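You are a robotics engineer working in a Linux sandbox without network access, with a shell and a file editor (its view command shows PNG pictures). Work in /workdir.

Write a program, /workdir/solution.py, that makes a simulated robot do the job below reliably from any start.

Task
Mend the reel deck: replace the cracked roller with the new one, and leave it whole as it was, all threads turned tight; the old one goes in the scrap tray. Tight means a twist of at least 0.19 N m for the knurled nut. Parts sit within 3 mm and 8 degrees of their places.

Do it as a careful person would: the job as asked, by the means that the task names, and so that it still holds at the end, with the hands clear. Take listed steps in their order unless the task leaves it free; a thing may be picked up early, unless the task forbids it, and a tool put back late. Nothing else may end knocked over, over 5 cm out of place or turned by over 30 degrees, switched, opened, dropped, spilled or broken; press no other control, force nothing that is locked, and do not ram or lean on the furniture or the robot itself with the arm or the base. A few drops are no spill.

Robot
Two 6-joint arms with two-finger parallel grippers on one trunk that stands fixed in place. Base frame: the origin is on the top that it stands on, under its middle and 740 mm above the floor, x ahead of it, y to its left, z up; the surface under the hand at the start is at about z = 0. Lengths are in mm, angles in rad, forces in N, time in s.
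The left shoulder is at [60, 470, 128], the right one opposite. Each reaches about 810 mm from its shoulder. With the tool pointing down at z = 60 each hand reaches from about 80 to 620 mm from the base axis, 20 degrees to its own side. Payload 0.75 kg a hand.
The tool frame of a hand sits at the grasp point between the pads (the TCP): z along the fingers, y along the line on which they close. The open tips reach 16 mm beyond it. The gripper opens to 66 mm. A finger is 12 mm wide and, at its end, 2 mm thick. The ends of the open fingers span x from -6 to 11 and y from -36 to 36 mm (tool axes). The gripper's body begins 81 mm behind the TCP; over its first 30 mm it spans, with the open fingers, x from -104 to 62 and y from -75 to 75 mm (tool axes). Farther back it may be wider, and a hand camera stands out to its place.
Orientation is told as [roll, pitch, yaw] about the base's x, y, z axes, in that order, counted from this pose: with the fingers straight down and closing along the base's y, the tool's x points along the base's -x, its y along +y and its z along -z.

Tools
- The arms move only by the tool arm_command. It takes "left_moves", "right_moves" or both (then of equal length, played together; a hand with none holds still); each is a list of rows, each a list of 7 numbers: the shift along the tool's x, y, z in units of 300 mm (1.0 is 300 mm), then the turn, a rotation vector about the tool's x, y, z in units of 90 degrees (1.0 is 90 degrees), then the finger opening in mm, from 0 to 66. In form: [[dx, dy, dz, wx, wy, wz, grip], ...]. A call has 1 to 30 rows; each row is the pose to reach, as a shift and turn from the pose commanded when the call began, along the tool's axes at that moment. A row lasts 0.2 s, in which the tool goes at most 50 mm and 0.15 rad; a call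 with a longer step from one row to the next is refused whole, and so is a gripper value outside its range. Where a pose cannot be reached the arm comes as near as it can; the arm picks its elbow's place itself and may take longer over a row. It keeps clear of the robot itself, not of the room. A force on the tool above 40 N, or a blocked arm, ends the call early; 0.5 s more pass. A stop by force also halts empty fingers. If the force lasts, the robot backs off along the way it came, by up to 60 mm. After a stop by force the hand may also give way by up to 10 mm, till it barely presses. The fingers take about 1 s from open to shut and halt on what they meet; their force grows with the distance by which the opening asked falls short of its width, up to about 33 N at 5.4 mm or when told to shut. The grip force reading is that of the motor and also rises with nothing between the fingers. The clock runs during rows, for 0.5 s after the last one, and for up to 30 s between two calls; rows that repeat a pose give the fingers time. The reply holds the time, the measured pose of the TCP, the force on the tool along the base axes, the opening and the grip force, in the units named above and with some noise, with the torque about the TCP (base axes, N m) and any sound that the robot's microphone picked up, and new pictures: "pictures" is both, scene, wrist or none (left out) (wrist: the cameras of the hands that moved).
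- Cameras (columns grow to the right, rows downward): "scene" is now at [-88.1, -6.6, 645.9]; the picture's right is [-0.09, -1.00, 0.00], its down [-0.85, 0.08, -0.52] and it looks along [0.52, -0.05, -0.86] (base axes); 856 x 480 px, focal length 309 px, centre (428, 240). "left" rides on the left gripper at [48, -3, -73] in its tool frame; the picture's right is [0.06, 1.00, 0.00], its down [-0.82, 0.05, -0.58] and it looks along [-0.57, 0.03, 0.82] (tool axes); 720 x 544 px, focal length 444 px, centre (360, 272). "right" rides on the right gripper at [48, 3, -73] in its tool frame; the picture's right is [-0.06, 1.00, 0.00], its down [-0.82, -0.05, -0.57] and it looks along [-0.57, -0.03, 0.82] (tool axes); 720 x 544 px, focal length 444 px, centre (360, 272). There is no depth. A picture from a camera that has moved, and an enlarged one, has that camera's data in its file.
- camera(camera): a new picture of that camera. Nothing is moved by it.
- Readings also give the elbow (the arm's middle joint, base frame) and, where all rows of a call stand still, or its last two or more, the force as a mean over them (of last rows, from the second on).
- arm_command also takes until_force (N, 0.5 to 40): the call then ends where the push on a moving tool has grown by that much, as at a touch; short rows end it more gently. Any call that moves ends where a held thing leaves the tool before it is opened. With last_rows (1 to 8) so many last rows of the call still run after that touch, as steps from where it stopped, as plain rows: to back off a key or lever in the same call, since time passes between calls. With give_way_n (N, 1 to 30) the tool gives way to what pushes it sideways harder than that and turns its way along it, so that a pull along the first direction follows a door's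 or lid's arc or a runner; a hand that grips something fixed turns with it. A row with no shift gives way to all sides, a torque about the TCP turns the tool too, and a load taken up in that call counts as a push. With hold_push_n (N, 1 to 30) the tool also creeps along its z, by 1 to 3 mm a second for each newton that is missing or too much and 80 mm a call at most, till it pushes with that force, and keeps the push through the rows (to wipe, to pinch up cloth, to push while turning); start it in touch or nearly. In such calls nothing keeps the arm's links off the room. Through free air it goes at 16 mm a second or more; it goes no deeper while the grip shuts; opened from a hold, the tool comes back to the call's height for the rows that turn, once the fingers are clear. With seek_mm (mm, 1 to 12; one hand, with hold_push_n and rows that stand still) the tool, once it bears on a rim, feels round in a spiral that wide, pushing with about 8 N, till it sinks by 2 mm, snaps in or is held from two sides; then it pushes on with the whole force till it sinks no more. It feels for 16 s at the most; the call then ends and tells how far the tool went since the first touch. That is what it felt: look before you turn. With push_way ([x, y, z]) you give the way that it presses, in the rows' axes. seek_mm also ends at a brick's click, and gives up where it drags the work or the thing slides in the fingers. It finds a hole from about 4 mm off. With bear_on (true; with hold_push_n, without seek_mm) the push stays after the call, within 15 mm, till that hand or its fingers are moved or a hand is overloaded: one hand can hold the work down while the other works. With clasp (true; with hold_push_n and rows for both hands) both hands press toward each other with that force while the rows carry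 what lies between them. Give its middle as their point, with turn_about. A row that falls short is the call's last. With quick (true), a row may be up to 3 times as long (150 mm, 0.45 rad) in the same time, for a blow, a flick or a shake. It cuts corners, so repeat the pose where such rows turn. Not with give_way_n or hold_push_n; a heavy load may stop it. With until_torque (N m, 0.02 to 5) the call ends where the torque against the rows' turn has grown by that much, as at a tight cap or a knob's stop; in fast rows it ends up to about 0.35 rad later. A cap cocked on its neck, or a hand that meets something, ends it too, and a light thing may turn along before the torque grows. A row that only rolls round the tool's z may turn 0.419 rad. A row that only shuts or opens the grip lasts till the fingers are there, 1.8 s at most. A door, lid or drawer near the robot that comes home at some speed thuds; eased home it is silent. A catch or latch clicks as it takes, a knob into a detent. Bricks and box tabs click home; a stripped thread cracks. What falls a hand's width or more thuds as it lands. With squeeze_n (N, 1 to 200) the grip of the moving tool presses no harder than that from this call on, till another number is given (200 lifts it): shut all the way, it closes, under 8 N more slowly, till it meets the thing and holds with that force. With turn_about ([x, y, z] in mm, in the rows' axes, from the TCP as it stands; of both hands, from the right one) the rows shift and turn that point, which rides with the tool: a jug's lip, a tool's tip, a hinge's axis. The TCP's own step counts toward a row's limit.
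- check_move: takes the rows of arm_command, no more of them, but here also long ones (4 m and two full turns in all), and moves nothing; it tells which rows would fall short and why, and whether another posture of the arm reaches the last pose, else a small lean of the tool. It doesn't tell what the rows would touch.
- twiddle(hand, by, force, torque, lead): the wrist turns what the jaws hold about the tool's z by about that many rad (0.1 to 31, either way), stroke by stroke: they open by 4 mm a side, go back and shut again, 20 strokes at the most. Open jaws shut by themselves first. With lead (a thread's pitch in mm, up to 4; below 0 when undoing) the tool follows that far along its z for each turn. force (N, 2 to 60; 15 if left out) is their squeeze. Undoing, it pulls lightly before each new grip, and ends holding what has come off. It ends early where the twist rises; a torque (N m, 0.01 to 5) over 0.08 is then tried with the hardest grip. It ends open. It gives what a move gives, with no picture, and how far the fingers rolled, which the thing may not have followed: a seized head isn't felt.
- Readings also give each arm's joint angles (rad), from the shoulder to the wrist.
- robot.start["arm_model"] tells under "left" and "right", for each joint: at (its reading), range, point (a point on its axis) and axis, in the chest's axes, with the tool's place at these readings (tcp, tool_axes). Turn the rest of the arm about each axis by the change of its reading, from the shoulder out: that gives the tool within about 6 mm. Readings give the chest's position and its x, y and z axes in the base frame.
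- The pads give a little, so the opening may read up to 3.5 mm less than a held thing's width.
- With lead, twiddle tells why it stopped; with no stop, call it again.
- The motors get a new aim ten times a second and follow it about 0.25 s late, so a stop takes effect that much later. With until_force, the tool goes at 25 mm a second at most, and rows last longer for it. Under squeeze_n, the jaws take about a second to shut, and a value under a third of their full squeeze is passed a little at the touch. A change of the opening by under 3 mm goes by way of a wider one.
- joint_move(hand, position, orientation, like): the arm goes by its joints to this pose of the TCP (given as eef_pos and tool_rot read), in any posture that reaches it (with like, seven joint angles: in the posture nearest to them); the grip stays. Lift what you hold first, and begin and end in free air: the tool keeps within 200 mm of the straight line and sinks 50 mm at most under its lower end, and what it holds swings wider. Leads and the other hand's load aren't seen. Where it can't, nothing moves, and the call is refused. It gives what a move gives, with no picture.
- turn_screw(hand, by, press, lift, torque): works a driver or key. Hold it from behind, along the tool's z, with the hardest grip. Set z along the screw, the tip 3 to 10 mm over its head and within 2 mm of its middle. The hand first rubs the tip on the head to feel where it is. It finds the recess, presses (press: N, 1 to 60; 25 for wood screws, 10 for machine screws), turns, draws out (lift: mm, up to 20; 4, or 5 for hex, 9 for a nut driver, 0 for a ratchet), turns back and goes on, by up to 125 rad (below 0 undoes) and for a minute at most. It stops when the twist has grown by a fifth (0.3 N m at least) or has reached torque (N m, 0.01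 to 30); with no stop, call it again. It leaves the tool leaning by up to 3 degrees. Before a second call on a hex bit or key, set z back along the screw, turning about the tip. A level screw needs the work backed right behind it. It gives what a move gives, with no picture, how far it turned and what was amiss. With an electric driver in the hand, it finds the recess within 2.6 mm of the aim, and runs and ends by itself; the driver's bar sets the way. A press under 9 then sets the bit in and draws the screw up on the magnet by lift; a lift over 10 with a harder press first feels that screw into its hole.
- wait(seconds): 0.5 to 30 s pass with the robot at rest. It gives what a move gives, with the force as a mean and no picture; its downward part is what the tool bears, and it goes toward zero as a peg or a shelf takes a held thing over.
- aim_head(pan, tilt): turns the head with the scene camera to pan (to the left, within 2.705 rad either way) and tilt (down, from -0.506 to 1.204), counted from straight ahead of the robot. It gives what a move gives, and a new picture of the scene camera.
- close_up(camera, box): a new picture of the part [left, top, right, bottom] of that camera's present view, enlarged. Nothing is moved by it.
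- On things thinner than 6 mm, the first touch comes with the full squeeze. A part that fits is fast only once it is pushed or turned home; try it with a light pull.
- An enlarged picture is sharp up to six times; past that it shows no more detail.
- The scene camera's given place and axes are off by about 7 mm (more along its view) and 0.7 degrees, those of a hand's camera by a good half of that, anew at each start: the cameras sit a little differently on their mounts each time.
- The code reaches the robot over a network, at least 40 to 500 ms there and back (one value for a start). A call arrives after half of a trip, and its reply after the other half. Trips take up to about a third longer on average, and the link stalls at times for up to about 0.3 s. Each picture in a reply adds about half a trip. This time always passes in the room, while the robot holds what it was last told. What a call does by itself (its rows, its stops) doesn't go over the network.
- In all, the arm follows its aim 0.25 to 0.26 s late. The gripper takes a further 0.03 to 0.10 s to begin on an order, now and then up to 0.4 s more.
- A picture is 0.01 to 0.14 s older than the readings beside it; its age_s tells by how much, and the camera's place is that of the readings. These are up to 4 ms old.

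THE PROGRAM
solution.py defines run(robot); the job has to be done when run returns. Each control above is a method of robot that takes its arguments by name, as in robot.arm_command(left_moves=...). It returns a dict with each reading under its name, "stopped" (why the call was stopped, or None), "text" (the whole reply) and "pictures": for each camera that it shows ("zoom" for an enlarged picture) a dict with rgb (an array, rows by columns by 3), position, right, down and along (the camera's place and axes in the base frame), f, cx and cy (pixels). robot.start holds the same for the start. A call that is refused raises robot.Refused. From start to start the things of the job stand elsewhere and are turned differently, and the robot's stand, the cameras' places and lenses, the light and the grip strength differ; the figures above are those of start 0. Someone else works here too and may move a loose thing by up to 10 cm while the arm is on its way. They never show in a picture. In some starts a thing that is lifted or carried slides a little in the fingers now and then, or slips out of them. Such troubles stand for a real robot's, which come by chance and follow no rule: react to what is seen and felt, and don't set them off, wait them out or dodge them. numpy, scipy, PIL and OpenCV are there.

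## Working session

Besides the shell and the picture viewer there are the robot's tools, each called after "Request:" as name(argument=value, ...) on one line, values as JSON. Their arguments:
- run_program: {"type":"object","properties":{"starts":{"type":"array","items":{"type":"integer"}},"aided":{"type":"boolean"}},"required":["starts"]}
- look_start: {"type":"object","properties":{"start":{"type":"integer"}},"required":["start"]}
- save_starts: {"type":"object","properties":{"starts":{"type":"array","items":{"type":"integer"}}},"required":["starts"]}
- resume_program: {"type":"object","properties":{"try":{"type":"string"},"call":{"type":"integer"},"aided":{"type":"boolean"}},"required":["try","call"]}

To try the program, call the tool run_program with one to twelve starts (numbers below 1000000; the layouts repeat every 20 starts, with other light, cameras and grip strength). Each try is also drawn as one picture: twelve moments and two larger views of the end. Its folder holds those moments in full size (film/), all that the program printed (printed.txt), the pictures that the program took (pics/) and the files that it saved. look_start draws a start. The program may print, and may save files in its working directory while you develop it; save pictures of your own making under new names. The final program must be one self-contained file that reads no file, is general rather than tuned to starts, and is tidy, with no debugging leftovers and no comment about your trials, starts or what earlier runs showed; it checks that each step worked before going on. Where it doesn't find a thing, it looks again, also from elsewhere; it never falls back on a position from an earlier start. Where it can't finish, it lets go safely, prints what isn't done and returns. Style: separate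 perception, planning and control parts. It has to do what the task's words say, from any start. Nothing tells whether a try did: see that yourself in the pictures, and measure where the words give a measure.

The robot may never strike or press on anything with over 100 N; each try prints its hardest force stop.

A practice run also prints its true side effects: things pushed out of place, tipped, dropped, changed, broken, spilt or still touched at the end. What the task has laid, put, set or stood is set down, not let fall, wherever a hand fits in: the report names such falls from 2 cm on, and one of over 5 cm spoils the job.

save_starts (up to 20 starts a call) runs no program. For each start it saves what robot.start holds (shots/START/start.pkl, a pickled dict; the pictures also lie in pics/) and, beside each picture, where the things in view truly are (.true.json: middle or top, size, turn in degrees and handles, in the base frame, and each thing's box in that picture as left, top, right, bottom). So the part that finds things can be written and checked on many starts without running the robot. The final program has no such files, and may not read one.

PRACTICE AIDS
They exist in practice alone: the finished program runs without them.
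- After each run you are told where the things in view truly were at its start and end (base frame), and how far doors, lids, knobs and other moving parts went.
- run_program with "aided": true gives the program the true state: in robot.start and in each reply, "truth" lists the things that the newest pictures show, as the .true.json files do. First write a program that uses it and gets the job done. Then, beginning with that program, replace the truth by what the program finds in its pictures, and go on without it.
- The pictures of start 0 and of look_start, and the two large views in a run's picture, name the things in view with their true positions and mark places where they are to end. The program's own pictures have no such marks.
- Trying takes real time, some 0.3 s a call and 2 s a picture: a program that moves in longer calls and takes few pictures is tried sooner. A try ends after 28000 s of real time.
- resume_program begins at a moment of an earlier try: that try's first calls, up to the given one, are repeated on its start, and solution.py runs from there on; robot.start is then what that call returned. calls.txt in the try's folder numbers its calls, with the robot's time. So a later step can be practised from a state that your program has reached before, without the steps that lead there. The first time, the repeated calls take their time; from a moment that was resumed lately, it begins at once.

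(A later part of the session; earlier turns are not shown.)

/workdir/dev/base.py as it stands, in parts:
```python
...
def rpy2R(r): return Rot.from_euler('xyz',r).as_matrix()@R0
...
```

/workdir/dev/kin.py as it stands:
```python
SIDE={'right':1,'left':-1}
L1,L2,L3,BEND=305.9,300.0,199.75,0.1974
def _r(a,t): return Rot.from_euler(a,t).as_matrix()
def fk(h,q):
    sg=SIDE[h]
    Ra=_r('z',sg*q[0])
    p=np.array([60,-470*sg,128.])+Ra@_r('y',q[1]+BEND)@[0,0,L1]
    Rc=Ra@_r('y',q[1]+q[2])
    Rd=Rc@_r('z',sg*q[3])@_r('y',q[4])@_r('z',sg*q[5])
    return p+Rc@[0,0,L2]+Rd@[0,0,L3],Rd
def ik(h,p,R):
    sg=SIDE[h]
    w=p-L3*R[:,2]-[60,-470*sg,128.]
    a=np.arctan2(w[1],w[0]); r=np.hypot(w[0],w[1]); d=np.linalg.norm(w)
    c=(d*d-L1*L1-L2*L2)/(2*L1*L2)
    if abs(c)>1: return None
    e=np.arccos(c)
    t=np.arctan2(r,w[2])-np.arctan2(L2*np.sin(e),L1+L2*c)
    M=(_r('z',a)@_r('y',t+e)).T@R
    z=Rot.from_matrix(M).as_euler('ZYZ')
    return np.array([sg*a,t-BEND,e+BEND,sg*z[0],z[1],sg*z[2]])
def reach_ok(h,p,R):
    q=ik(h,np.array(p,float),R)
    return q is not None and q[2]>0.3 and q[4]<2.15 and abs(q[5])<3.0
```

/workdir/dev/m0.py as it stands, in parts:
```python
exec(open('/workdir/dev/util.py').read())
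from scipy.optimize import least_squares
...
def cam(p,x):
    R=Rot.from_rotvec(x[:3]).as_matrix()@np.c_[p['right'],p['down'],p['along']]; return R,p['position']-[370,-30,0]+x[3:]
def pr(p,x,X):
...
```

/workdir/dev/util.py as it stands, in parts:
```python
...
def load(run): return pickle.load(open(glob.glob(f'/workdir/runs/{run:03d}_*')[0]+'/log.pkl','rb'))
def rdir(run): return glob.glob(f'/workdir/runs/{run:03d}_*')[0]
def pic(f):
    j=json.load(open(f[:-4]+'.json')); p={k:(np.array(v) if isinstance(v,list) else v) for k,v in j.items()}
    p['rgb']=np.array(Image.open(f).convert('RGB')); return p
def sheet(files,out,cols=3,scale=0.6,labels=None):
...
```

View /workdir/view/a.png

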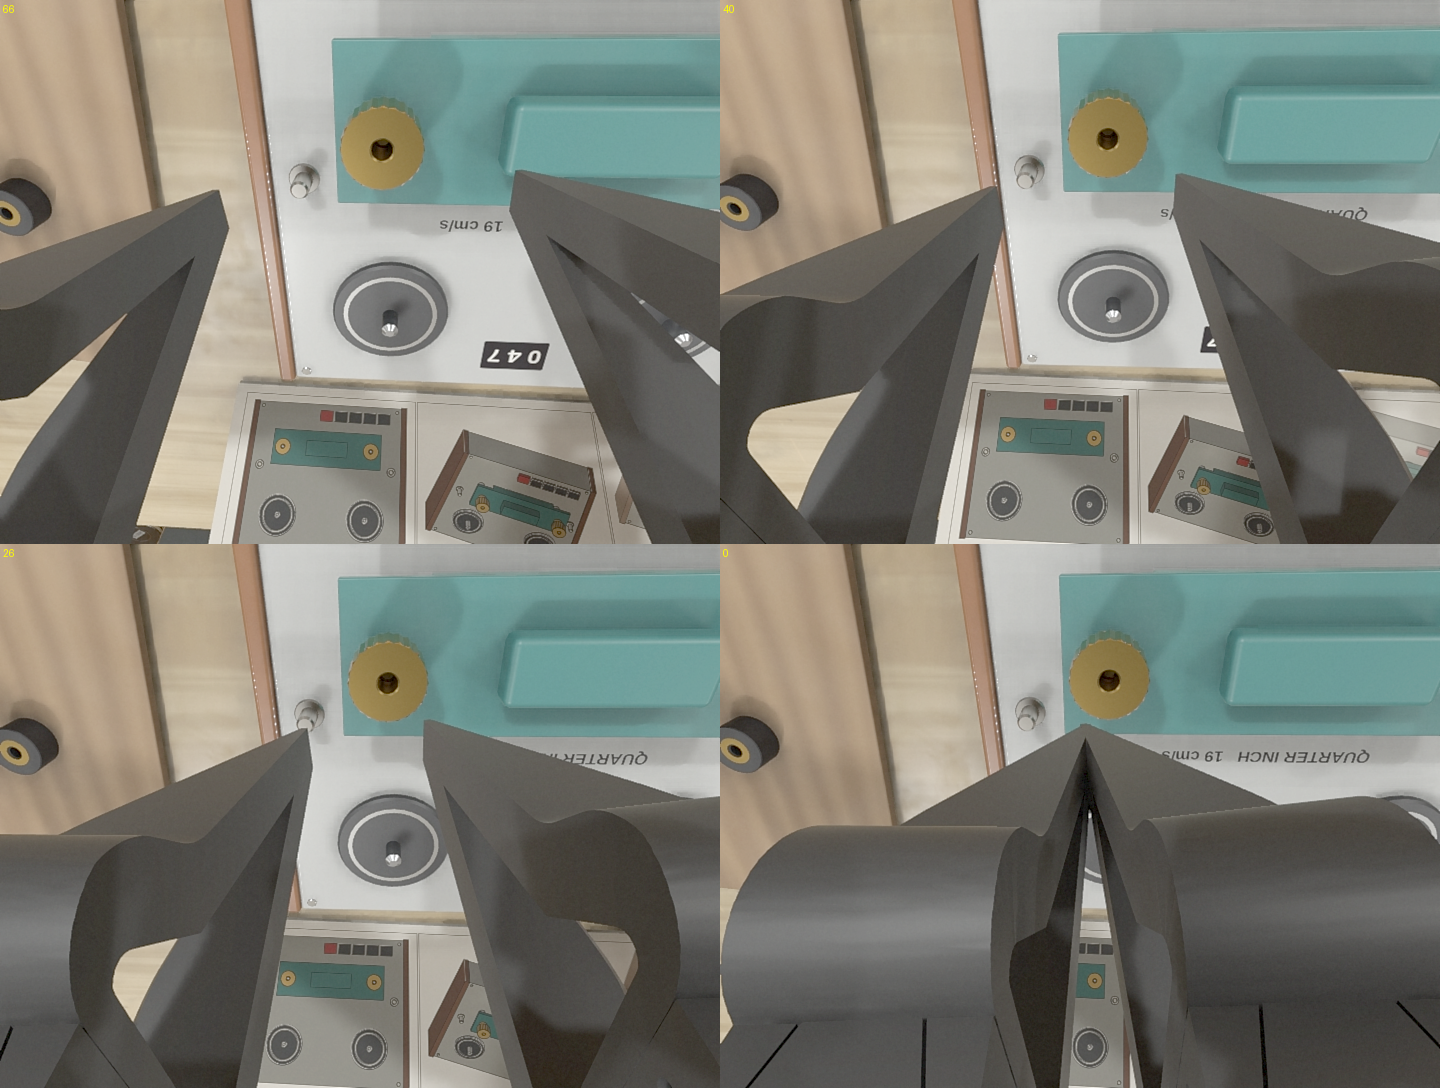

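```bash
cd /workdir
cat > dev/edge.py <<'EOF'
from scipy.ndimage import map_coordinates
class View:
    def __init__(s,p):
        s.rgb=p['rgb']; s.f=p['f']; s.c=np.array([p['cx'],p['cy']])-0.5
        U,_,V=np.linalg.svd(np.c_[p['right'],p['down'],p['along']]); s.R=U@V; s.t=np.array(p['position'],float)
        lg=np.log(cv2.GaussianBlur(s.rgb.astype(np.float32),(0,0),0.8)+12)
        s.ch=np.stack([lg.mean(2),lg[...,1]-lg[...,0],lg[...,0]-lg[...,2]])
        s.lum=cv2.GaussianBlur(s.rgb.astype(np.float32),(0,0),0.8).mean(2)
    def proj(s,X,R=None,t=None):
        c=(np.asarray(X,float)-(s.t if t is None else t))@(s.R if R is None else R)
        return s.c+s.f*c[...,:2]/np.maximum(c[...,2:],1e-3)
    def ray(s,uv,R=None):
        d=np.concatenate([(np.asarray(uv,float)-s.c)/s.f,np.ones(np.shape(uv)[:-1]+(1,))],-1); return d@(s.R if R is None else R).T
def circle(cx,cy,r,n):
    a=np.arange(n)*2*np.pi/n; N=np.c_[np.cos(a),np.sin(a)]; return np.array([cx,cy])+r*N,N
def seg(a,b,n,nrm,m=0.12):
    f=np.linspace(m,1-m,n)[:,None]; return np.array(a)*(1-f)+np.array(b)*f,np.tile(nrm,(n,1)).astype(float)
def rect(x0,x1,y0,y1,nx,ny,m=0.12):
    S=[seg((x0,y0),(x0,y1),ny,(-1,0),m),seg((x1,y0),(x1,y1),ny,(1,0),m),seg((x0,y0),(x1,y0),nx,(0,-1),m),seg((x0,y1),(x1,y1),nx,(0,1),m)]
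    return np.vstack([a for a,b in S]),np.vstack([b for a,b in S])
DARK,TEAL,WOOD,LINE,RING=range(5)
def edges(items):
    o=[np.c_[P,N,np.tile([z0,z1,k,g],(len(P),1))] for g,((P,N),z0,z1,k) in enumerate(items)]
    return np.vstack(o)
def place(E,t):
    near=((t[:2]-E[:,:2])*E[:,2:4]).sum(1)>0
    return np.c_[E[:,:2],np.where(near,E[:,4],E[:,5])],np.c_[E[:,2:4],np.zeros(len(E))]
def measure(v,E,R,t,rng):
    X,N=place(E,t); uv=v.proj(X,R,t)
    T=v.proj(X+0.2*np.c_[-N[:,1],N[:,0],N[:,2]],R,t)-uv
    n=np.c_[T[:,1],-T[:,0]]; n/=np.linalg.norm(n,axis=1)[:,None]+1e-9
    n*=np.sign(((v.proj(X+0.2*N,R,t)-uv)*n).sum(1))[:,None]
    s=np.arange(-rng-2,rng+2.01,0.5); tg=np.c_[-n[:,1],n[:,0]]
    kind=E[:,6].astype(int); prof=0
    for o in(-1.5,0,1.5):
        P=(uv+o*tg)[:,None]+s[None,:,None]*n[:,None]
        mx,my=P[...,0].astype(np.float32),P[...,1].astype(np.float32)
        c=[cv2.remap(x,mx,my,cv2.INTER_LINEAR,borderMode=cv2.BORDER_REPLICATE) for x in (*v.ch,v.lum)]
        prof=prof+np.array(c)/3
    L,Tl,Wd,Lin=prof
    d=lambda A:A[:,6:-2]-A[:,2:-6]
    lin=d(Lin)/(Lin.max(1)[:,None]+12)
    val=(L[:,:-8]+L[:,8:])/2-L[:,4:-4]
    sc=np.choose(kind[:,None],[lin*1.5,-d(Tl)*1.5,-d(Wd),val*1.5,-val*1.5])
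    k=np.clip(sc.argmax(1),1,sc.shape[1]-2); i=np.arange(len(k))
    a,b,c=sc[i,k-1],sc[i,k],sc[i,k+1]
    off=s[4:-4][k]+0.5*np.clip((a-c)/(2*np.minimum(a-2*b+c,-1e-6)),-1,1)
    h,w=v.lum.shape
    ok=(b>0.12)&(b>=a)&(b>=c)&(uv[:,0]>4)&(uv[:,0]<w-5)&(uv[:,1]>4)&(uv[:,1]<h-5)&(((X-t)@R[:,2])>20)
    return X,uv+off[:,None]*n,n,ok
def solve(v,X,q,n,R,t,scale,prior=None):
    for it in range(6):
        c=(X-t)@R; uv=v.c+v.f*c[:,:2]/c[:,2:]; r=((uv-q)*n).sum(1)
        g=v.f/c[:,2:]*np.c_[n,-(n*c[:,:2]).sum(1)/c[:,2]]@R.T
        J=np.c_[np.cross(g,X-t),-g]
        w=1/(1+(r/scale)**2)**2
        H=J.T@(J*w[:,None]); b=-J.T@(w*r)
        if prior:
            Rp,tp,sr,st=prior; W=np.r_[[sr**-2.]*3,[st**-2.]*3]
            H=H+np.diag(W); b=b+W*np.r_[Rot.from_matrix(Rp@R.T).as_rotvec(),tp-t]
        x=np.linalg.solve(H,b); R=Rot.from_rotvec(x[:3]).as_matrix()@R; t=t+x[3:]
    return R,t,r,H
def track(v,E,R,t,ranges=(10,6,4,3,3),prior=None):
    for rng in ranges:
        X,q,n,ok=measure(v,E,R,t,rng)
        R,t,r,H=solve(v,X[ok],q[ok],n[ok],R,t,max(1.2,rng/2.5),prior)
    good=np.zeros(len(E),bool); good[ok]=np.abs(r)<1.2
    return R,t,good,H
def coarse(v,E,R,t,span=70,turns=(-.09,-.045,0,.045,.09),keep=4):
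    k=0.25; cand=[]
    G=[]
    for ch in v.ch[:3]:
        g=cv2.GaussianBlur(cv2.resize(ch,None,fx=k,fy=k,interpolation=cv2.INTER_AREA),(0,0),0.9)
        gx,gy=cv2.Sobel(g,cv2.CV_32F,1,0)/8,cv2.Sobel(g,cv2.CV_32F,0,1)/8; m=np.hypot(gx,gy)+0.05
        G.append(np.pad(np.stack([gx/m,gy/m],-1),((60,60),(60,60),(0,0))))
    E=E[E[:,6]<LINE]; S=int(span*k)
    for a in turns:
      for dz in (-0.05,0,0.05):
        Ra=R@Rot.from_rotvec([0,0,a]).as_matrix(); ta=t+dz*t[2]*Ra[:,2]
        X,N=place(E,ta); uv=v.proj(X,Ra,ta); n=v.proj(X+0.2*N,Ra,ta)-uv; n/=np.linalg.norm(n,axis=1)[:,None]+1e-9
        P=np.round((uv+.5)*k-.5).astype(int)+60; acc=np.zeros((2*S+1,2*S+1),np.float32)
        for (u,w),nn,kind in zip(P,n,E[:,6].astype(int)):
            g=G[kind]
            if S<=u<g.shape[1]-S and S<=w<g.shape[0]-S:
                acc+=np.maximum(g[w-S:w+S+1,u-S:u+S+1]@(nn*(1 if kind==DARK else -1)).astype(np.float32),0)**2
        j=np.unravel_index(acc.argmax(),acc.shape); dv,du=(np.array(j)-S)/k
        cand.append((acc.max(),Ra@Rot.from_rotvec([dv/v.f,-du/v.f,0]).as_matrix(),ta))
    cand.sort(key=lambda c:-c[0]); return [c[1:] for c in cand[:keep]]
def draw(v,E,R,t,good):
    im=np.ascontiguousarray(v.rgb.copy()); X,_=place(E,t)
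    for p,g in zip(v.proj(X,R,t),good):
        if np.abs(p).max()<3000: cv2.circle(im,tuple(np.round(p*16).astype(int)),24,(0,255,0) if g else (255,0,255),-1,cv2.LINE_AA,4)
    return im
EOF
cat > dev/m1.py <<'EOF'
exec(open('/workdir/dev/util.py').read()); exec(open('/workdir/dev/edge.py').read())
from scipy.optimize import least_squares
P=dict(zp=63.3,c0=80.7,c1=100.8,cy=17.5,m0=-108.3,m1=-81.7,my0=-112.2,my1=-55.4,rx=58,ry=70,rr=29,rz0=64,rz1=68,ring=22,ringz=68,kx0=-105,kx1=-87,ky=-5,kw=11,kz0=64,kz1=68,ch=125,chz=64,vz0=90,vx0=-70,vx1=-14,vy=92)
def model(P):
    g=type('o',(),P); it=[(rect(g.c0,g.c1,-g.cy,g.cy,5,8),g.zp,g.zp,DARK),(rect(g.m0,g.m1,g.my0,g.my1,7,12),g.zp,g.zp,LINE)]
    for s in(1,-1):
        it+=[(circle(g.rx,s*g.ry,g.rr,32),g.rz0,g.rz1,DARK),(circle(g.rx,s*g.ry,g.ring,24),g.ringz,g.ringz,RING),(seg((-110,s*g.ch),(110,s*g.ch),24,(0,-s),0.02),g.chz,g.chz,WOOD)]
    for k in range(5):
        y=g.ky+25*k
        it+=[(seg((g.kx0,y-g.kw),(g.kx0,y+g.kw),4,(-1,0),.2),g.kz0,g.kz1,DARK),(seg((g.kx1,y-g.kw),(g.kx1,y+g.kw),4,(1,0),.2),g.kz0,g.kz1,DARK)]
    it+=[(seg((g.kx0,g.ky-g.kw),(g.kx1,g.ky-g.kw),4,(0,-1),.2),g.kz0,g.kz1,DARK),(seg((g.kx0,g.ky+100+g.kw),(g.kx1,g.ky+100+g.kw),4,(0,1),.2),g.kz0,g.kz1,DARK)]
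    it+=[(seg((g.vx1,-g.vy),(g.vx1,g.vy),24,(1,0),.02),g.vz0,93,TEAL)]
    for s in(1,-1): it+=[(seg((g.vx0,s*g.vy),(g.vx1,s*g.vy),10,(0,s),.05),g.vz0,93,TEAL),(seg((g.vx0,s*66),(g.vx0,s*90),5,(-1,0),.05),g.vz0,93,TEAL)]
    return edges(it)
if __name__=='__main__':
    fs=[f for f in sorted(glob.glob(rdir(5)+'/pics/*.png'))[3:] if not any(k in f for k in('scene','147','148','149'))]
    V=[View(pic(f)) for f in fs]; E=model(P); poses=[]
    for v in V:
        t0=v.t-[370,-30,0]
        best=max((track(v,E,R,t,prior=(v.R,t0,0.05,10)) for R,t in coarse(v,E,v.R,t0)),key=lambda r:r[2].sum()); poses.append(best[:2])
    keys=[k for k in P if k not in('vx0','vx1','vy')]
    for rnd in range(4):
        E=model(P); M=[measure(v,E,R,t,3) for v,(R,t) in zip(V,poses)]
        def res(x):
            Q=dict(P); Q.update(zip(keys,x)); E=model(Q); o=[]
            for i,(v,(R,t),(X,q,n,ok)) in enumerate(zip(V,poses,M)):
                y=x[len(keys)+6*i:][:6]; X,_=place(E,t)
                o.append(((v.proj(X,Rot.from_rotvec(y[:3]/200).as_matrix()@R,t+y[3:])-q)*n).sum(1)[ok])
            return np.concatenate(o+[(x[:len(keys)]-[P[k] for k in keys])*0.1])
        s=least_squares(res,np.r_[[P[k] for k in keys],np.zeros(6*len(V))],loss='cauchy',f_scale=0.5,max_nfev=25)
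        P.update(zip(keys,s.x)); poses=[(Rot.from_rotvec(y[:3]/200).as_matrix()@R,t+y[3:]) for (R,t),y in zip(poses,s.x[len(keys):].reshape(-1,6))]
        print(np.median(np.abs(s.fun)))
    print({k:round(float(v),2) for k,v in P.items()})
    E=model(P); ims=[]
    for f,v,(R,t) in zip(fs,V,poses):
        R,t,good,H=track(v,E,R,t,(3,3),prior=(v.R,v.t-[370,-30,0],0.05,10)); ims.append(draw(v,E,R,t,good))
        print(os.path.basename(f),good.sum(),np.degrees(Rot.from_matrix(R@v.R.T).as_rotvec()),t+[370,-30,0]-v.t,np.sqrt(np.diag(np.linalg.inv(H)))*([57.3]*3+[1]*3))
    sheet([ims[i] for i in(0,4,6,9,10,15)],'view/a.png',3,0.75)
EOF
time python3 dev/m1.py
```

```text
0.11719791980029606
0.11407955425496857
0.10596723866230767
0.10907830994849331
{'zp': 62.59, 'c0': 81.0, 'c1': 101.52, 'cy': 17.52, 'm0': -108.17, 'm1': -81.12, 'my0': -112.58, 'my1': -55.58, 'rx': 60.38, 'ry': 70.25, 'rr': 29.93, 'rz0': 63.8, 'rz1': 67.46, 'ring': 22.99, 'ringz': 69.04, 'kx0': -105.01, 'kx1': -87.59, 'ky': -4.84, 'kw': 10.99, 'kz0': 64.11, 'kz1': 67.66, 'ch': 125.5, 'chz': 62.09, 'vz0': 90.18, 'vx0': -70.0, 'vx1': -14.0, 'vy': 92.0}
003_right.png 284 [-1.434  0.458  2.164] [ 3.4   -6.076  5.069] [0.101 0.072 0.039 0.315 0.563 0.246]
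004_right.png 255 [-1.431  0.487  2.316] [ 3.7   -6.313  5.216] [0.072 0.053 0.037 0.17  0.369 0.208]
006_right.png 227 [-0.741  0.774  2.448] [ 4.58  -5.914  5.646] [0.107 0.093 0.03  0.367 0.438 0.205]
007_right.png 168 [-1.373  0.713  2.357] [ 3.614 -6.356  5.583] [0.101 0.093 0.039 0.297 0.376 0.318]
008_right.png 131 [-1.49   0.708  2.39 ] [ 3.176 -6.385  5.459] [0.094 0.145 0.062 0.344 0.337 0.513]
010_right.png 217 [-1.611  0.76   2.389] [ 6.208 -5.895  6.169] [0.061 0.069 0.035 0.24  0.196 0.21 ]
011_right.png 208 [-1.852  0.654  2.418] [ 7.812 -3.217  6.474] [0.05  0.062 0.032 0.239 0.161 0.161]
013_right.png 92 [-1.363  0.575  2.41 ] [ 0.974 -4.722  4.359] [0.164 0.099 0.064 0.322 0.559 0.235]
015_right.png 95 [-1.424  0.135  2.586] [-0.563 -1.358  4.006] [0.219 0.104 0.06  0.373 0.683 0.276]
016_right.png 153 [-1.458  0.539  2.288] [ 3.318 -6.203  4.898] [0.102 0.062 0.05  0.183 0.435 0.172]
018_right.png 122 [-1.794  0.507  2.317] [ 7.925 -3.064  6.258] [0.118 0.072 0.048 0.265 0.404 0.257]
019_right.png 132 [-1.412  0.786  2.341] [ 3.359 -6.249  5.391] [0.096 0.144 0.061 0.36  0.362 0.507]
146_right.png 116 [-1.415  0.772  2.346] [ 3.418 -6.232  5.46 ] [0.148 0.15  0.056 0.396 0.532 0.546]
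153_left.png 232 [-1.194 -2.109  3.702] [ -1.936 -11.581  -8.84 ] [0.11  0.079 0.044 0.323 0.588 0.291]
154_left.png 143 [-0.903 -2.172  3.542] [ -1.133 -10.851  -8.906] [0.122 0.113 0.056 0.299 0.515 0.441]
155_left.png 128 [-0.804 -2.286  3.33 ] [ -1.462 -10.593  -9.622] [0.105 0.102 0.056 0.201 0.373 0.379]
157_left.png 206 [-0.806 -2.126  3.355] [ -5.589 -10.76   -9.482] [0.055 0.054 0.036 0.174 0.184 0.167]
158_left.png 211 [-0.642 -2.061  3.309] [-8.529 -8.095 -8.318] [0.05  0.051 0.03  0.178 0.143 0.173]
162_zoom.png 315 [ 0.592 -0.062  0.199] [0.768 0.94  6.681] [0.077 0.062 0.038 0.559 1.027 0.675]
real	0m18.013s
user	0m23.644s
sys	0m0.363s
```

View /workdir/view/a.png

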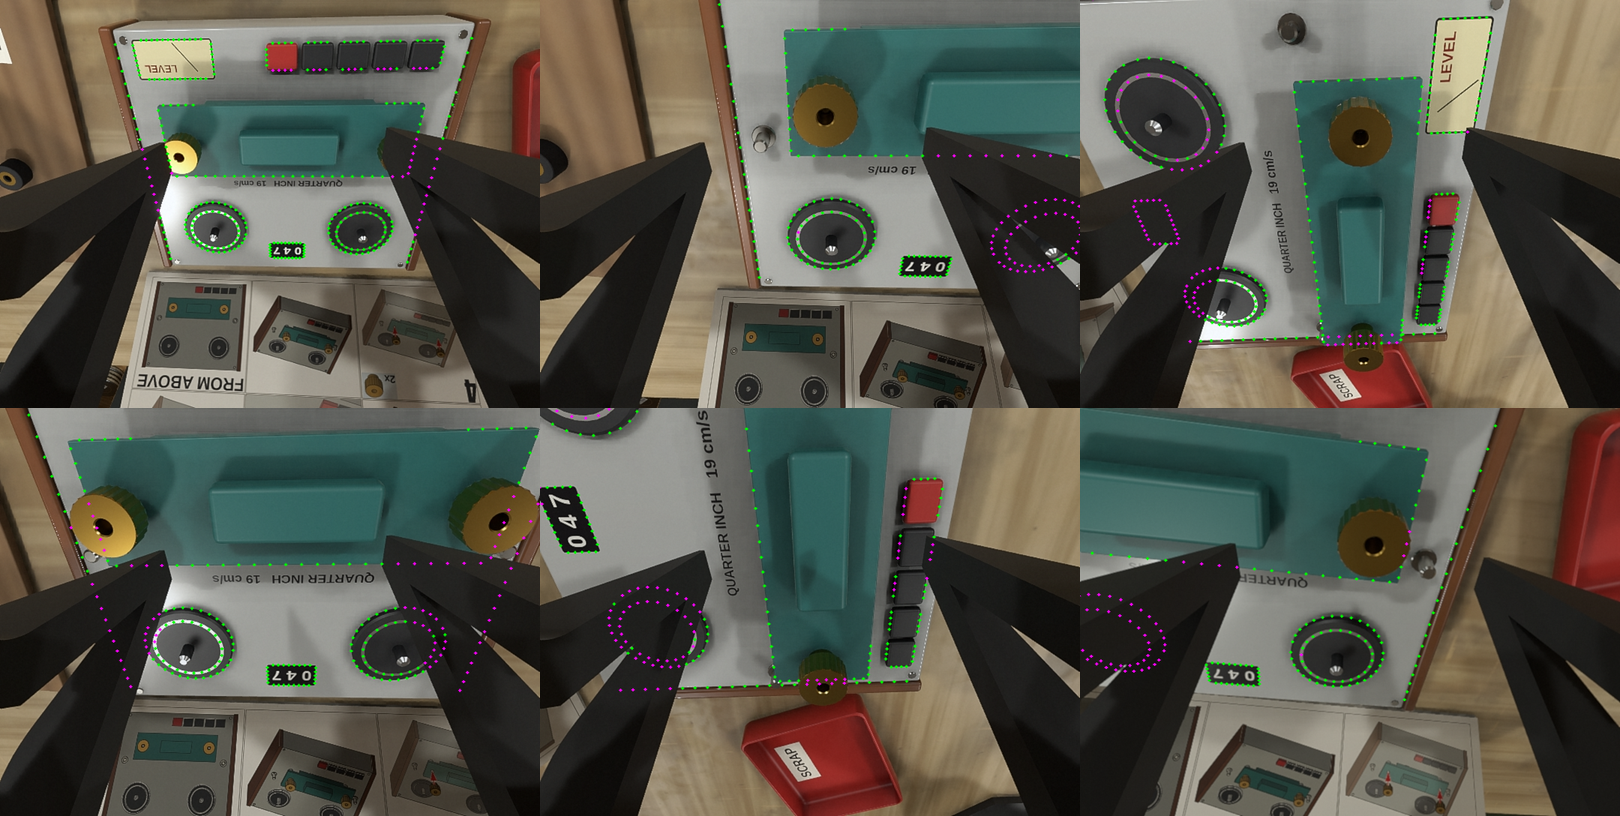

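```bash
cd /workdir && python3 - <<'EOF'
s=open('dev/edge.py').read()
s=s.replace('''def measure(v,E,R,t,rng):
    X,N=place(E,t); uv=v.proj(X,R,t)
    T=v.proj(X+0.2*np.c_[-N[:,1],N[:,0],N[:,2]],R,t)-uv
''','''def measure(v,E,R,t,rng):
    X,N=place(E,t)
    return measure3(v,X,np.c_[-N[:,1],N[:,0],N[:,2]],N,E[:,6].astype(int),R,t,rng)
def measure3(v,X,T,N,kind,R,t,rng):
    uv=v.proj(X,R,t)
    T=v.proj(X+0.2*T,R,t)-uv
''').replace("kind=E[:,6].astype(int); prof=0","prof=0")
open('dev/edge.py','w').write(s)
EOF
cat > dev/f1.py <<'EOF'
exec(open('/workdir/dev/util.py').read()); exec(open('/workdir/dev/edge.py').read())
from scipy.optimize import least_squares
from scipy.sparse import lil_matrix
def nominal(p,rd,h):
    Rt=rpy2R(rd[h+'_tool_rot']); v=View(p); return Rt.T@v.R,Rt.T@(v.t-rd[h+'_eef_pos'])
data=[]; NOM={'left':[],'right':[]}
for i in range(20):
    st=pickle.load(open(f'shots/{i}/start.pkl','rb'))
    for h in('left','right'):
        NOM[h].append(nominal(st['pictures'][h],st,h)); data.append((h,[(View(st['pictures'][h]),66.)]))
for h in NOM:
    NOM[h]=(Rot.from_matrix([a for a,b in NOM[h]]).mean().as_matrix(),np.mean([b for a,b in NOM[h]],0)); print(h,Rot.from_matrix(NOM[h][0]).as_rotvec().tolist(),NOM[h][1])
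data[1][1].extend([(View(pic(rdir(5)+'/pics/%s_right.png'%k)),w) for k,w in(('004',66),('016',66),('146',40),('147',26),('148',10))])
v=data[1][1][0][0]; R,t=NOM['right']
def hit(uv,y): d=v.ray(np.array(uv,float),R); return t+d*(y-t[1])/d[1]
for uv,y in(((219,190),-32),((229,228),-32),((135,525),-32),((517,171),32),((510,210),32),((660,544),32)): print(hit(uv,y))
def fingers(F,w):
    X=[];T=[];N=[]
    for s in(1,-1):
        for (a,b),n,nr in zip(F.reshape(3,2,3),(6,14,14),((0,-1,.3),(0,-1,0),(1,0,1))):
            f=np.linspace(0,1,n)[:,None]; P=(a*(1-f)+b*f+[0,w/2,0])*[1,s,1]
            X.append(P); T.append(np.tile((b-a)*[1,s,1]/np.linalg.norm(b-a),(n,1))); N.append(np.tile(np.array(nr)*[1,s,1],(n,1)))
    return np.vstack(X),np.vstack(T),np.vstack(N)
if __name__=='__main__':
  def tri(a,b):
    out=[]
    def ray(uv): return v.ray(np.array(uv,float),R)
    n1=np.cross(ray(a[0]),ray(a[1])); n2=np.cross(ray(b[0]),ray(b[1]))
    for uv in a:
        d=ray(uv); s=-(n2@[0,-13,0])/(n2@d); out.append(t+s*d-[0,33,0])
    return out
  print(tri(((523,170),(720,212)),((462,173),(720,243))))
EOF
python3 dev/f1.py
```

```text
left [-0.4896866727824769, -0.46165879788917386, 1.4593000433096939] [ 47.548  -2.76  -73.521]
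right [-0.46889957395160115, -0.49786982556249465, 1.5745154951760645] [ 47.877   2.978 -72.529]
[  6.307 -32.     22.221]
[ -3.76  -32.     22.258]
[-14.448 -32.    -42.255]
[11.818 32.    10.775]
[ 2.878 32.    11.43 ]
[ -5.143  32.    -50.383]
[array([ 7.992,  3.483, 19.97 ]), array([ 16.352,  18.004, -17.531])]
```

```bash
cd /workdir && cat > dev/f2.py <<'EOF'
__name__='x'
exec(open('/workdir/dev/f1.py').read())
F=np.array([[8,-1,16],[0,-1,16],[-1.5,-1,12],[-8,-1,-35],[10,3,12],[16.5,15,-18.]]).ravel()
def search(views,h,F):
    R,t=NOM[h]; v,w=views[0]; X,T,N=fingers(F,w)
    g=cv2.GaussianBlur(v.ch[0],(0,0),3); G=np.stack([cv2.Sobel(g,cv2.CV_32F,1,0),cv2.Sobel(g,cv2.CV_32F,0,1)],-1)/8
    G/=np.linalg.norm(G,axis=-1,keepdims=True)+0.03
    uv=v.proj(X,R,t); tt=v.proj(X+.2*T,R,t)-uv; n=np.c_[tt[:,1],-tt[:,0]]; n/=np.linalg.norm(n,axis=1)[:,None]; n*=np.sign(((v.proj(X+.2*N,R,t)-uv)*n).sum(1))[:,None]
    D=np.stack(np.meshgrid(*[np.arange(-9,9.1,1.)]*3),-1).reshape(-1,3)
    P=np.round(v.proj(X[None]-D[:,None],R,t)).astype(int)
    sc=(G[np.clip(P[...,1],0,543),np.clip(P[...,0],0,719)]*n).sum(-1).clip(0).sum(1)
    return R,t+D[sc.argmax()]
poses=[search(vs,h,F) for h,vs in data]
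for rnd,rng in enumerate((14,8,5,3,3,3)):
    M=[[measure3(v,*fingers(F,w),np.zeros(68,int),R,t,rng) for v,w in vs] for (h,vs),(R,t) in zip(data,poses)]
    def res(x):
        o=[]
        for i,((h,vs),(R,t)) in enumerate(zip(data,poses)):
            y=x[18+6*i:][:6]; R=Rot.from_rotvec(y[:3]/100).as_matrix()@R; t=t+y[3:]
            for (v,w),(X,q,n,ok) in zip(vs,M[i]):
                r=((v.proj(fingers(x[:18],w)[0],R,t)-q)*n).sum(1)[ok]; c=max(.5,rng/5); o.append(np.sign(r)*c*np.sqrt(np.log1p((r/c)**2)))
            o.append(np.r_[Rot.from_matrix(R@NOM[h][0].T).as_rotvec()/0.005,(t-NOM[h][1])/2.5]*0.3)
        return np.concatenate(o+[(x[:18]-F)*0.1])
    s=least_squares(res,np.r_[F,np.zeros(6*len(data))],max_nfev=8)
    F=s.x[:18]; poses=[(Rot.from_rotvec(y[:3]/100).as_matrix()@R,t+y[3:]) for (R,t),y in zip(poses,s.x[18:].reshape(-1,6))]
    print(np.median(np.abs(s.fun)))
print(F.reshape(-1,3))
D=np.array([np.r_[np.degrees(Rot.from_matrix(R@NOM[h][0].T).as_rotvec()),t-NOM[h][1]] for (h,_),(R,t) in zip(data,poses)])
print(D[:6]); print(D.mean(0),D.std(0),np.abs(D).max(0)); print([int(m[0][3].sum()) for m in M])
pickle.dump((F,NOM,poses),open('dev/fing.pkl','wb'))
ims=[]
for i,k in((1,0),(1,4),(1,5),(6,0),(21,0),(22,0)):
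    v,w=data[i][1][k]; im=v.rgb.copy()
    for p in v.proj(fingers(F,w)[0],*poses[i]): cv2.circle(im,tuple(np.round(p*16).astype(int)),24,(0,255,0),-1,cv2.LINE_AA,4)
    ims.append(im)
sheet(ims,'view/a.png',3,.7)
EOF
time python3 dev/f2.py | tail -22
```

```text
[ 2.878 32.    11.43 ]
[ -5.143  32.    -50.383]
0.13836706826333445
0.12882983215405616
0.09898509597289677
0.08374796664748603
0.08305263981064928
0.08319786847770877
[[-46.104  -0.019  18.089]
 [ 79.68   -0.085  13.181]
 [ -4.465   0.742   7.999]
 [-26.694   6.984 -53.027]
 [  6.82   -1.446  23.496]
 [ 14.515  14.904 -14.17 ]]
[[-0.011 -0.097  0.045 -1.832 -2.469  8.288]
 [ 0.027  0.215  0.537  0.271 -1.284 -4.119]
 [-0.496 -0.035 -0.385 -5.602  2.351  7.855]
 [ 0.06  -0.128  0.77   2.347 -3.911 -8.274]
 [-0.229  0.246 -0.129  1.535  4.88   5.17 ]
 [ 0.183  0.076  0.355 -3.581  0.367 -0.304]]
[ 0.013  0.    -0.01  -0.003  0.141 -0.004] [0.22  0.249 0.287 3.513 2.282 4.836] [ 0.496  0.473  0.77   8.18   5.524 10.638]
[43, 43, 43, 48, 44, 48, 44, 49, 47, 46, 50, 48, 46, 44, 48, 48, 46, 43, 45, 43, 47, 39, 46, 49, 49, 46, 43, 42, 50, 44, 48, 47, 49, 46, 50, 47, 47, 51, 46, 45]
real	2m23.249s
user	2m31.782s
sys	0m0.810s
```

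View /workdir/view/a.png

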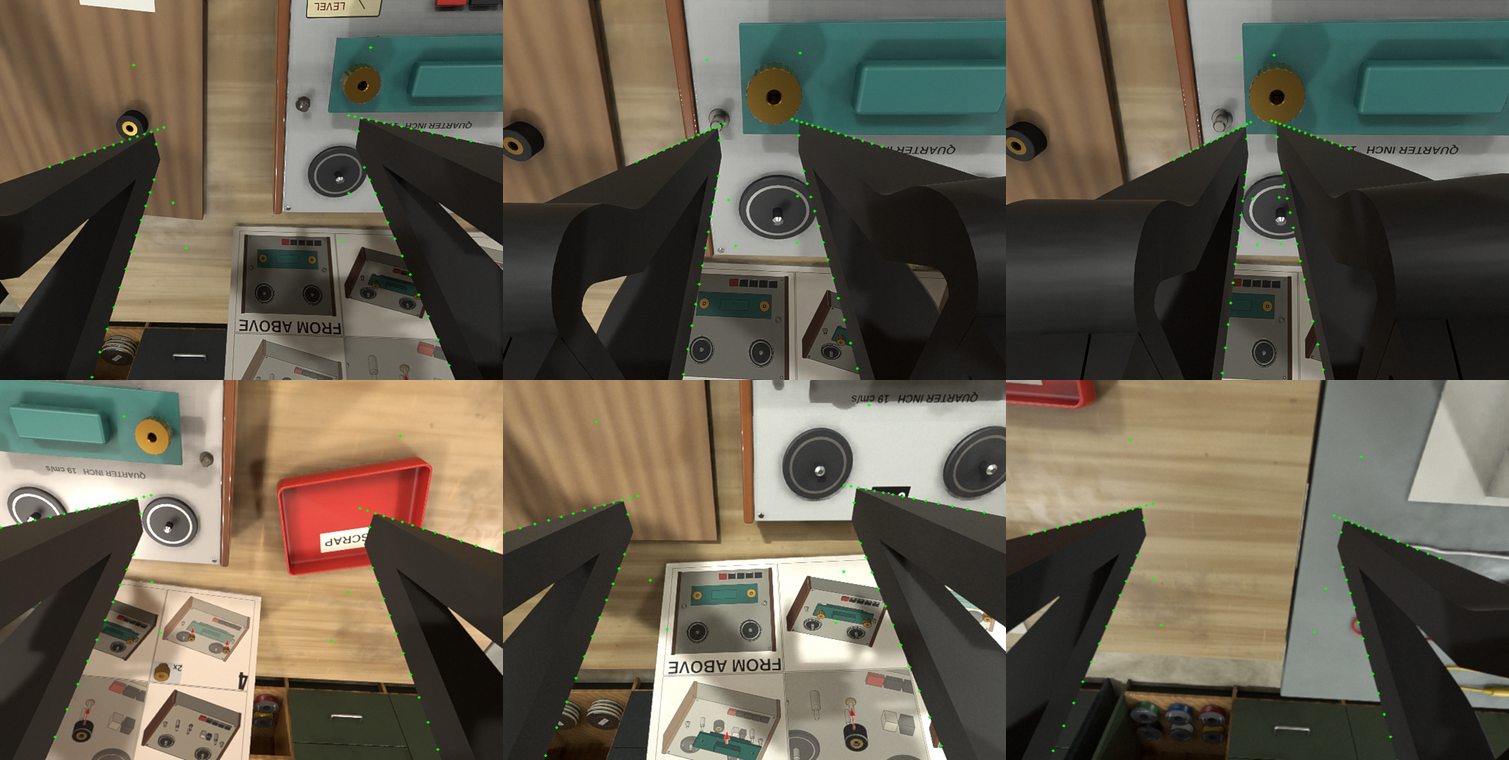

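```bash
cd /workdir && python3 - <<'EOF'
s=open('dev/f2.py').read()
s=s.replace("F=np.array([[8,-1,16],[0,-1,16],[-1.5,-1,12],[-8,-1,-35],[10,3,12],[16.5,15,-18.]]).ravel()","F=np.array([[5,0,16],[-3,0,16],[-3.7,0.5,10],[-21,5.5,-38],[8.8,2.7,14],[14.5,14.9,-14.]]).ravel(); FIX=np.zeros(18); FIX[[0,3,8,11,14,17]]=30; FIX+=0.1")
s=s.replace("(x[:18]-F)*0.1","(x[:18]-F)*FIX").replace("poses=[search(vs,h,F) for h,vs in data]","poses=pickle.load(open('dev/fing.pkl','rb'))[2]").replace("(14,8,5,3,3,3)","(6,3,3)")
s=s.replace("(t-NOM[h][1])/2.5","(t-NOM[h][1])@NOM[h][0]/[2.3,2.3,5]").replace("D=np.array([np.r_[np.degrees(Rot.from_matrix(R@NOM[h][0].T).as_rotvec()),t-NOM[h][1]]","D=np.array([np.r_[np.degrees(Rot.from_matrix(R@NOM[h][0].T).as_rotvec()),(t-NOM[h][1])@R]").replace("open('dev/fing.pkl','wb')","open('dev/fing2.pkl','wb')")
open('dev/f2.py','w').write(s)
EOF
time python3 dev/f2.py | tail -17
```

```text
0.0976873349172908
0.07808049855117276
0.0745221738818779
[[  5.     -0.024  16.2  ]
 [ -3.     -0.11   15.868]
 [ -3.733   0.545  10.   ]
 [-21.194   5.442 -38.   ]
 [  8.748   2.813  14.   ]
 [ 14.474  14.848 -14.   ]]
[[-0.021 -0.079  0.048 -2.571 -3.381  7.729]
 [ 0.006  0.208  0.525 -1.338  2.185 -3.468]
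 [-0.425 -0.032 -0.354  2.027  0.179  9.725]
 [ 0.059 -0.142  0.775 -4.065  3.082 -7.995]
 [-0.195  0.234 -0.126  4.987 -3.999  3.531]
 [ 0.219  0.075  0.359  0.64   3.078  1.755]]
[ 0.015 -0.    -0.009  0.11  -0.014 -0.025] [0.222 0.251 0.282 2.305 2.08  5.605] [ 0.512  0.503  0.775  5.246  4.211 13.024]
[60, 61, 61, 64, 62, 64, 58, 63, 58, 64, 66, 62, 64, 61, 62, 62, 61, 61, 64, 62, 62, 54, 63, 66, 63, 60, 58, 61, 66, 57, 63, 66, 65, 64, 64, 63, 62, 65, 63, 62]
real	1m6.032s
user	1m9.854s
sys	0m0.474s
```

View /workdir/view/a.png

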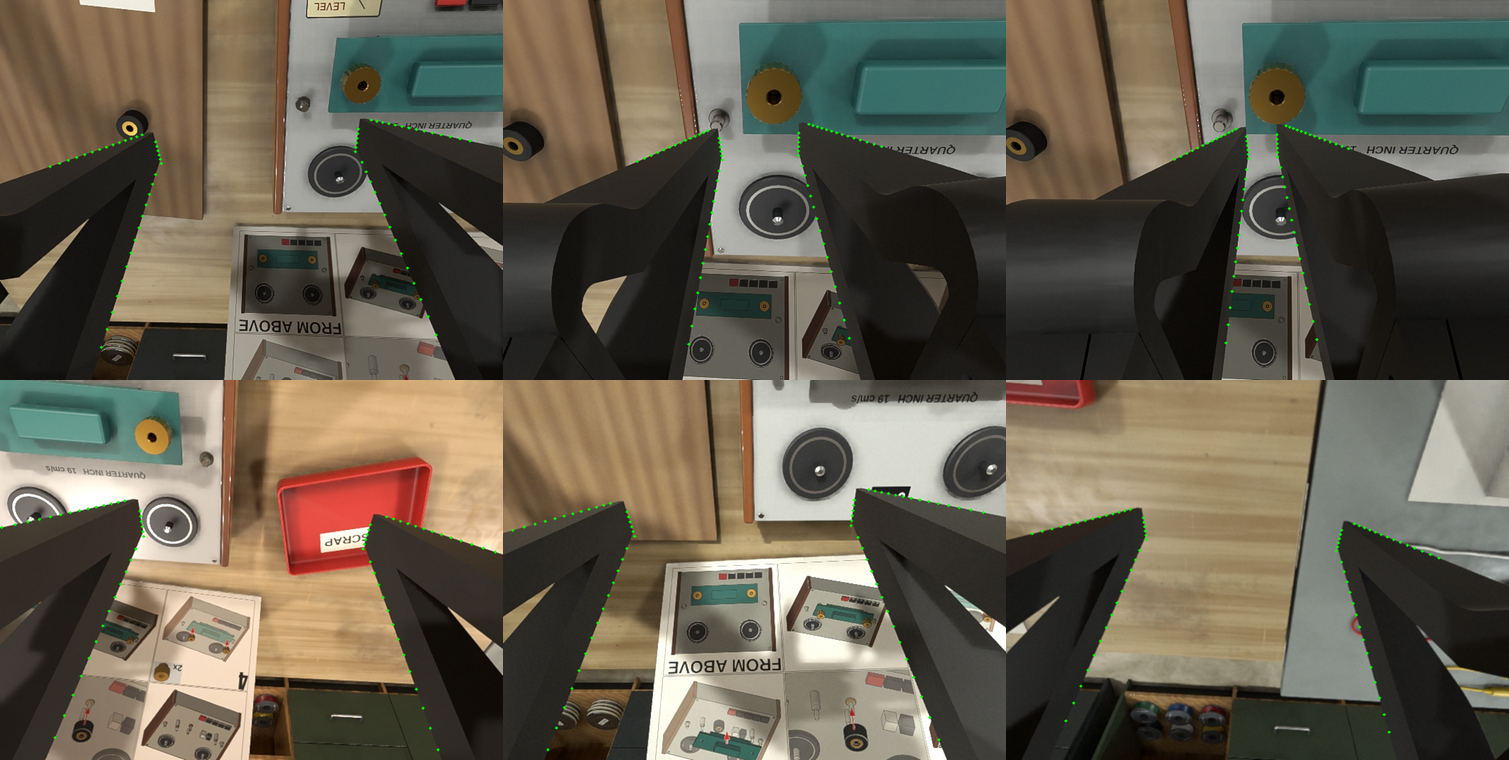

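```bash
cd /workdir
cat > dev/j1.py <<'EOF'
__name__='x'
exec(open('/workdir/dev/m1.py').read())
P.update({'zp': 62.59, 'c0': 81.0, 'c1': 101.52, 'cy': 17.52, 'm0': -108.17, 'm1': -81.12, 'my0': -112.58, 'my1': -55.58, 'rx': 60.38, 'ry': 70.25, 'rr': 29.93, 'rz0': 63.8, 'rz1': 67.46, 'ring': 22.99, 'ringz': 69.04, 'kx0': -105.01, 'kx1': -87.59, 'ky': -4.84, 'kw': 10.99, 'kz0': 64.11, 'kz1': 67.66, 'ch': 125.5, 'chz': 62.09, 'vz0': 90.18})
F,NOM,mounts=pickle.load(open('dev/fing2.pkl','rb')); mount={'left':mounts[0],'right':mounts[1]}
L=load(5); E=model(P)
def jac(h,q):
    p,R=fk(h,q); J=np.zeros((6,6))
    for j in range(6):
        d=q.copy(); d[j]+=1e-5; p2,R2=fk(h,d); J[:,j]=np.r_[(p2-p)/1000,Rot.from_matrix(R2@R.T).as_rotvec()]/1e-5
    return J
rows=[]
for l in L:
    if l[1]!='arm_command': continue
    r=l[4]; h='right' if 'right_moves' in l[3] else 'left'
    qc=ik(h,*l[5][h]); qr=np.delete(r[h+'_joint angles'],2); J=jac(h,qr)
    tau=J.T@np.r_[r[h+'_ft_force'],r[h+'_moment']]
    p,R=fk(h,qr); rad=np.hypot(p[0]-60,abs(p[1])*0+p[1]+470*SIDE[h])
    rows.append(np.r_[tau,qr-qc,rad,300*np.sin(qr[1]+qr[2])])
rows=np.array(rows)
for j in range(6):
    A=np.c_[rows[:,j],np.ones(len(rows))]
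    if j==1: A=np.c_[A,rows[:,12]/500]
    c,*_=np.linalg.lstsq(A,rows[:,6+j]*1000,rcond=None); print(j,'mrad per Nm, const',c,'resid',np.std(A@c-rows[:,6+j]*1000),'tau range',np.percentile(rows[:,j],[2,98]))
fs=[f for f in sorted(glob.glob(rdir(5)+'/pics/*t.png'))[2:]]
LL=[l for l in L if l[3].get('pictures')]
for f,l in zip(fs,LL):
    if any(k in f for k in('147','148','149')): continue
    h='right' if 'right' in f else 'left'; v=View(pic(f)); t0=v.t-[370,-30,0]
    R,t,g,H=max((track(v,E,R,t,prior=(v.R,t0,0.05,10)) for R,t in coarse(v,E,v.R,t0)),key=lambda r:r[2].sum())
    Rt=R@mount[h][0].T; pt=t+[370,-30,0]-Rt@mount[h][1]
    r=l[4]; pr,Rr=np.array(r[h+'_eef_pos']),rpy2R(r[h+'_tool_rot'])
    print(h,'dp',pt-pr,'dq',np.round((ik(h,pt,Rt)-ik(h,pr,Rr))*1000,1),'q',np.round(ik(h,pr,Rr),2))
EOF
python3 dev/j1.py
```

```text
0 mrad per Nm, const [ 1.788 -0.869] resid 1.5767016887778913 tau range [-0.635  0.575]
1 mrad per Nm, const [ -0.346  52.821 -31.9  ] resid 8.201368177047792 tau range [-1.639  2.214]
2 mrad per Nm, const [0.973 4.214] resid 2.64499707833517 tau range [-4.184  4.342]
3 mrad per Nm, const [5.486 0.239] resid 2.168017299828083 tau range [-0.28  0.24]
4 mrad per Nm, const [0.128 0.571] resid 2.9449999632596486 tau range [-2.991  3.106]
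5 mrad per Nm, const [29.954 -1.044] resid 2.8380279778627764 tau range [-0.068  0.054]
right dp [ 2.977 -3.752  0.925] dq [ -5.2  19.6 -36.4  -9.6  41.7 -54.7] q [1.12 0.53 0.74 0.   1.89 1.12]
right dp [ 3.324 -4.15   1.104] dq [ -6.   12.3 -22.8  -9.2  36.9 -55. ] q [1.16 0.47 1.06 0.   1.65 1.16]
right dp [ 2.695 -3.85   1.479] dq [ -4.9  19.7 -36.3  -8.7  43.7 -49.7] q [0.89 0.55 0.92 0.24 1.87 0.94]
right dp [ 2.694 -4.034  1.018] dq [ -5.9  12.4 -21.   -9.5  34.9 -55.7] q [0.99 0.31 1.3  0.   1.57 0.98]
right dp [ 2.529 -3.793  0.75 ] dq [ -4.8  13.8 -23.2 -10.5  36.4 -55. ] q [0.94 0.34 1.32 0.   1.5  0.94]
right dp [ 2.478 -3.827  0.821] dq [ -5.9  14.7 -24.7  -7.9  38.6 -56.2] q [ 0.94  0.34  1.32 -0.    1.49  0.14]
right dp [ 2.739 -3.832  1.09 ] dq [ -5.6  16.4 -28.1  -9.8  41.8 -55.2] q [ 0.94  0.34  1.32 -0.    1.49 -0.62]
right dp [ 2.594 -3.514  0.964] dq [ -3.7  14.5 -24.9 -12.5  37.2 -54.2] q [ 0.94  0.34  1.32 -0.    1.49  1.74]
right dp [ 2.928 -3.391  1.138] dq [ -3.6  14.1 -24.7 -13.7  35.4 -52.3] q [0.94 0.34 1.32 0.   1.5  2.5 ]
right dp [ 2.845 -3.668  0.726] dq [ -4.   17.1 -31.5 -11.7  39.4 -54.3] q [1.02 0.59 0.92 0.   1.65 1.03]
right dp [ 2.828 -4.125  0.771] dq [ -5.1  18.7 -34.3  -9.9  43.8 -55.2] q [ 1.02  0.6   0.9  -0.    1.66 -0.54]
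right dp [ 2.836 -3.88   0.991] dq [ -5.6  14.1 -24.1 -10.1  36.2 -55.1] q [ 0.94  0.37  1.26 -0.    1.56  0.93]
right dp [ 2.686 -3.747  1.029] dq [ -5.3  15.  -25.6  -9.9  37.8 -53.8] q [ 0.94  0.34  1.26 -0.    1.56  0.93]
left dp [-2.365 -7.121  1.447] dq [ 20.3  -5.9   5.3 -25.  -33.5  78.6] q [ 1.12  0.53  0.75 -0.    1.88  1.12]
left dp [-1.435 -6.702  1.473] dq [ 18.3  -7.9   8.9 -22.8 -34.4  77.5] q [ 1.01  0.55  0.88 -0.    1.73  1.01]
left dp [-1.496 -6.266  1.006] dq [ 18.7  -9.6  12.9 -24.4 -36.7  77. ] q [ 1.01  0.55  1.   -0.    1.62  1.01]
left dp [-1.124 -6.003  1.245] dq [ 17.   -8.6  10.3 -22.3 -33.8  74.6] q [1.01 0.55 1.   0.   1.62 0.21]
left dp [-0.977 -5.956  1.325] dq [ 17.5  -4.4   3.  -24.5 -26.2  75.9] q [ 1.01  0.55  1.    0.    1.61 -0.56]
```

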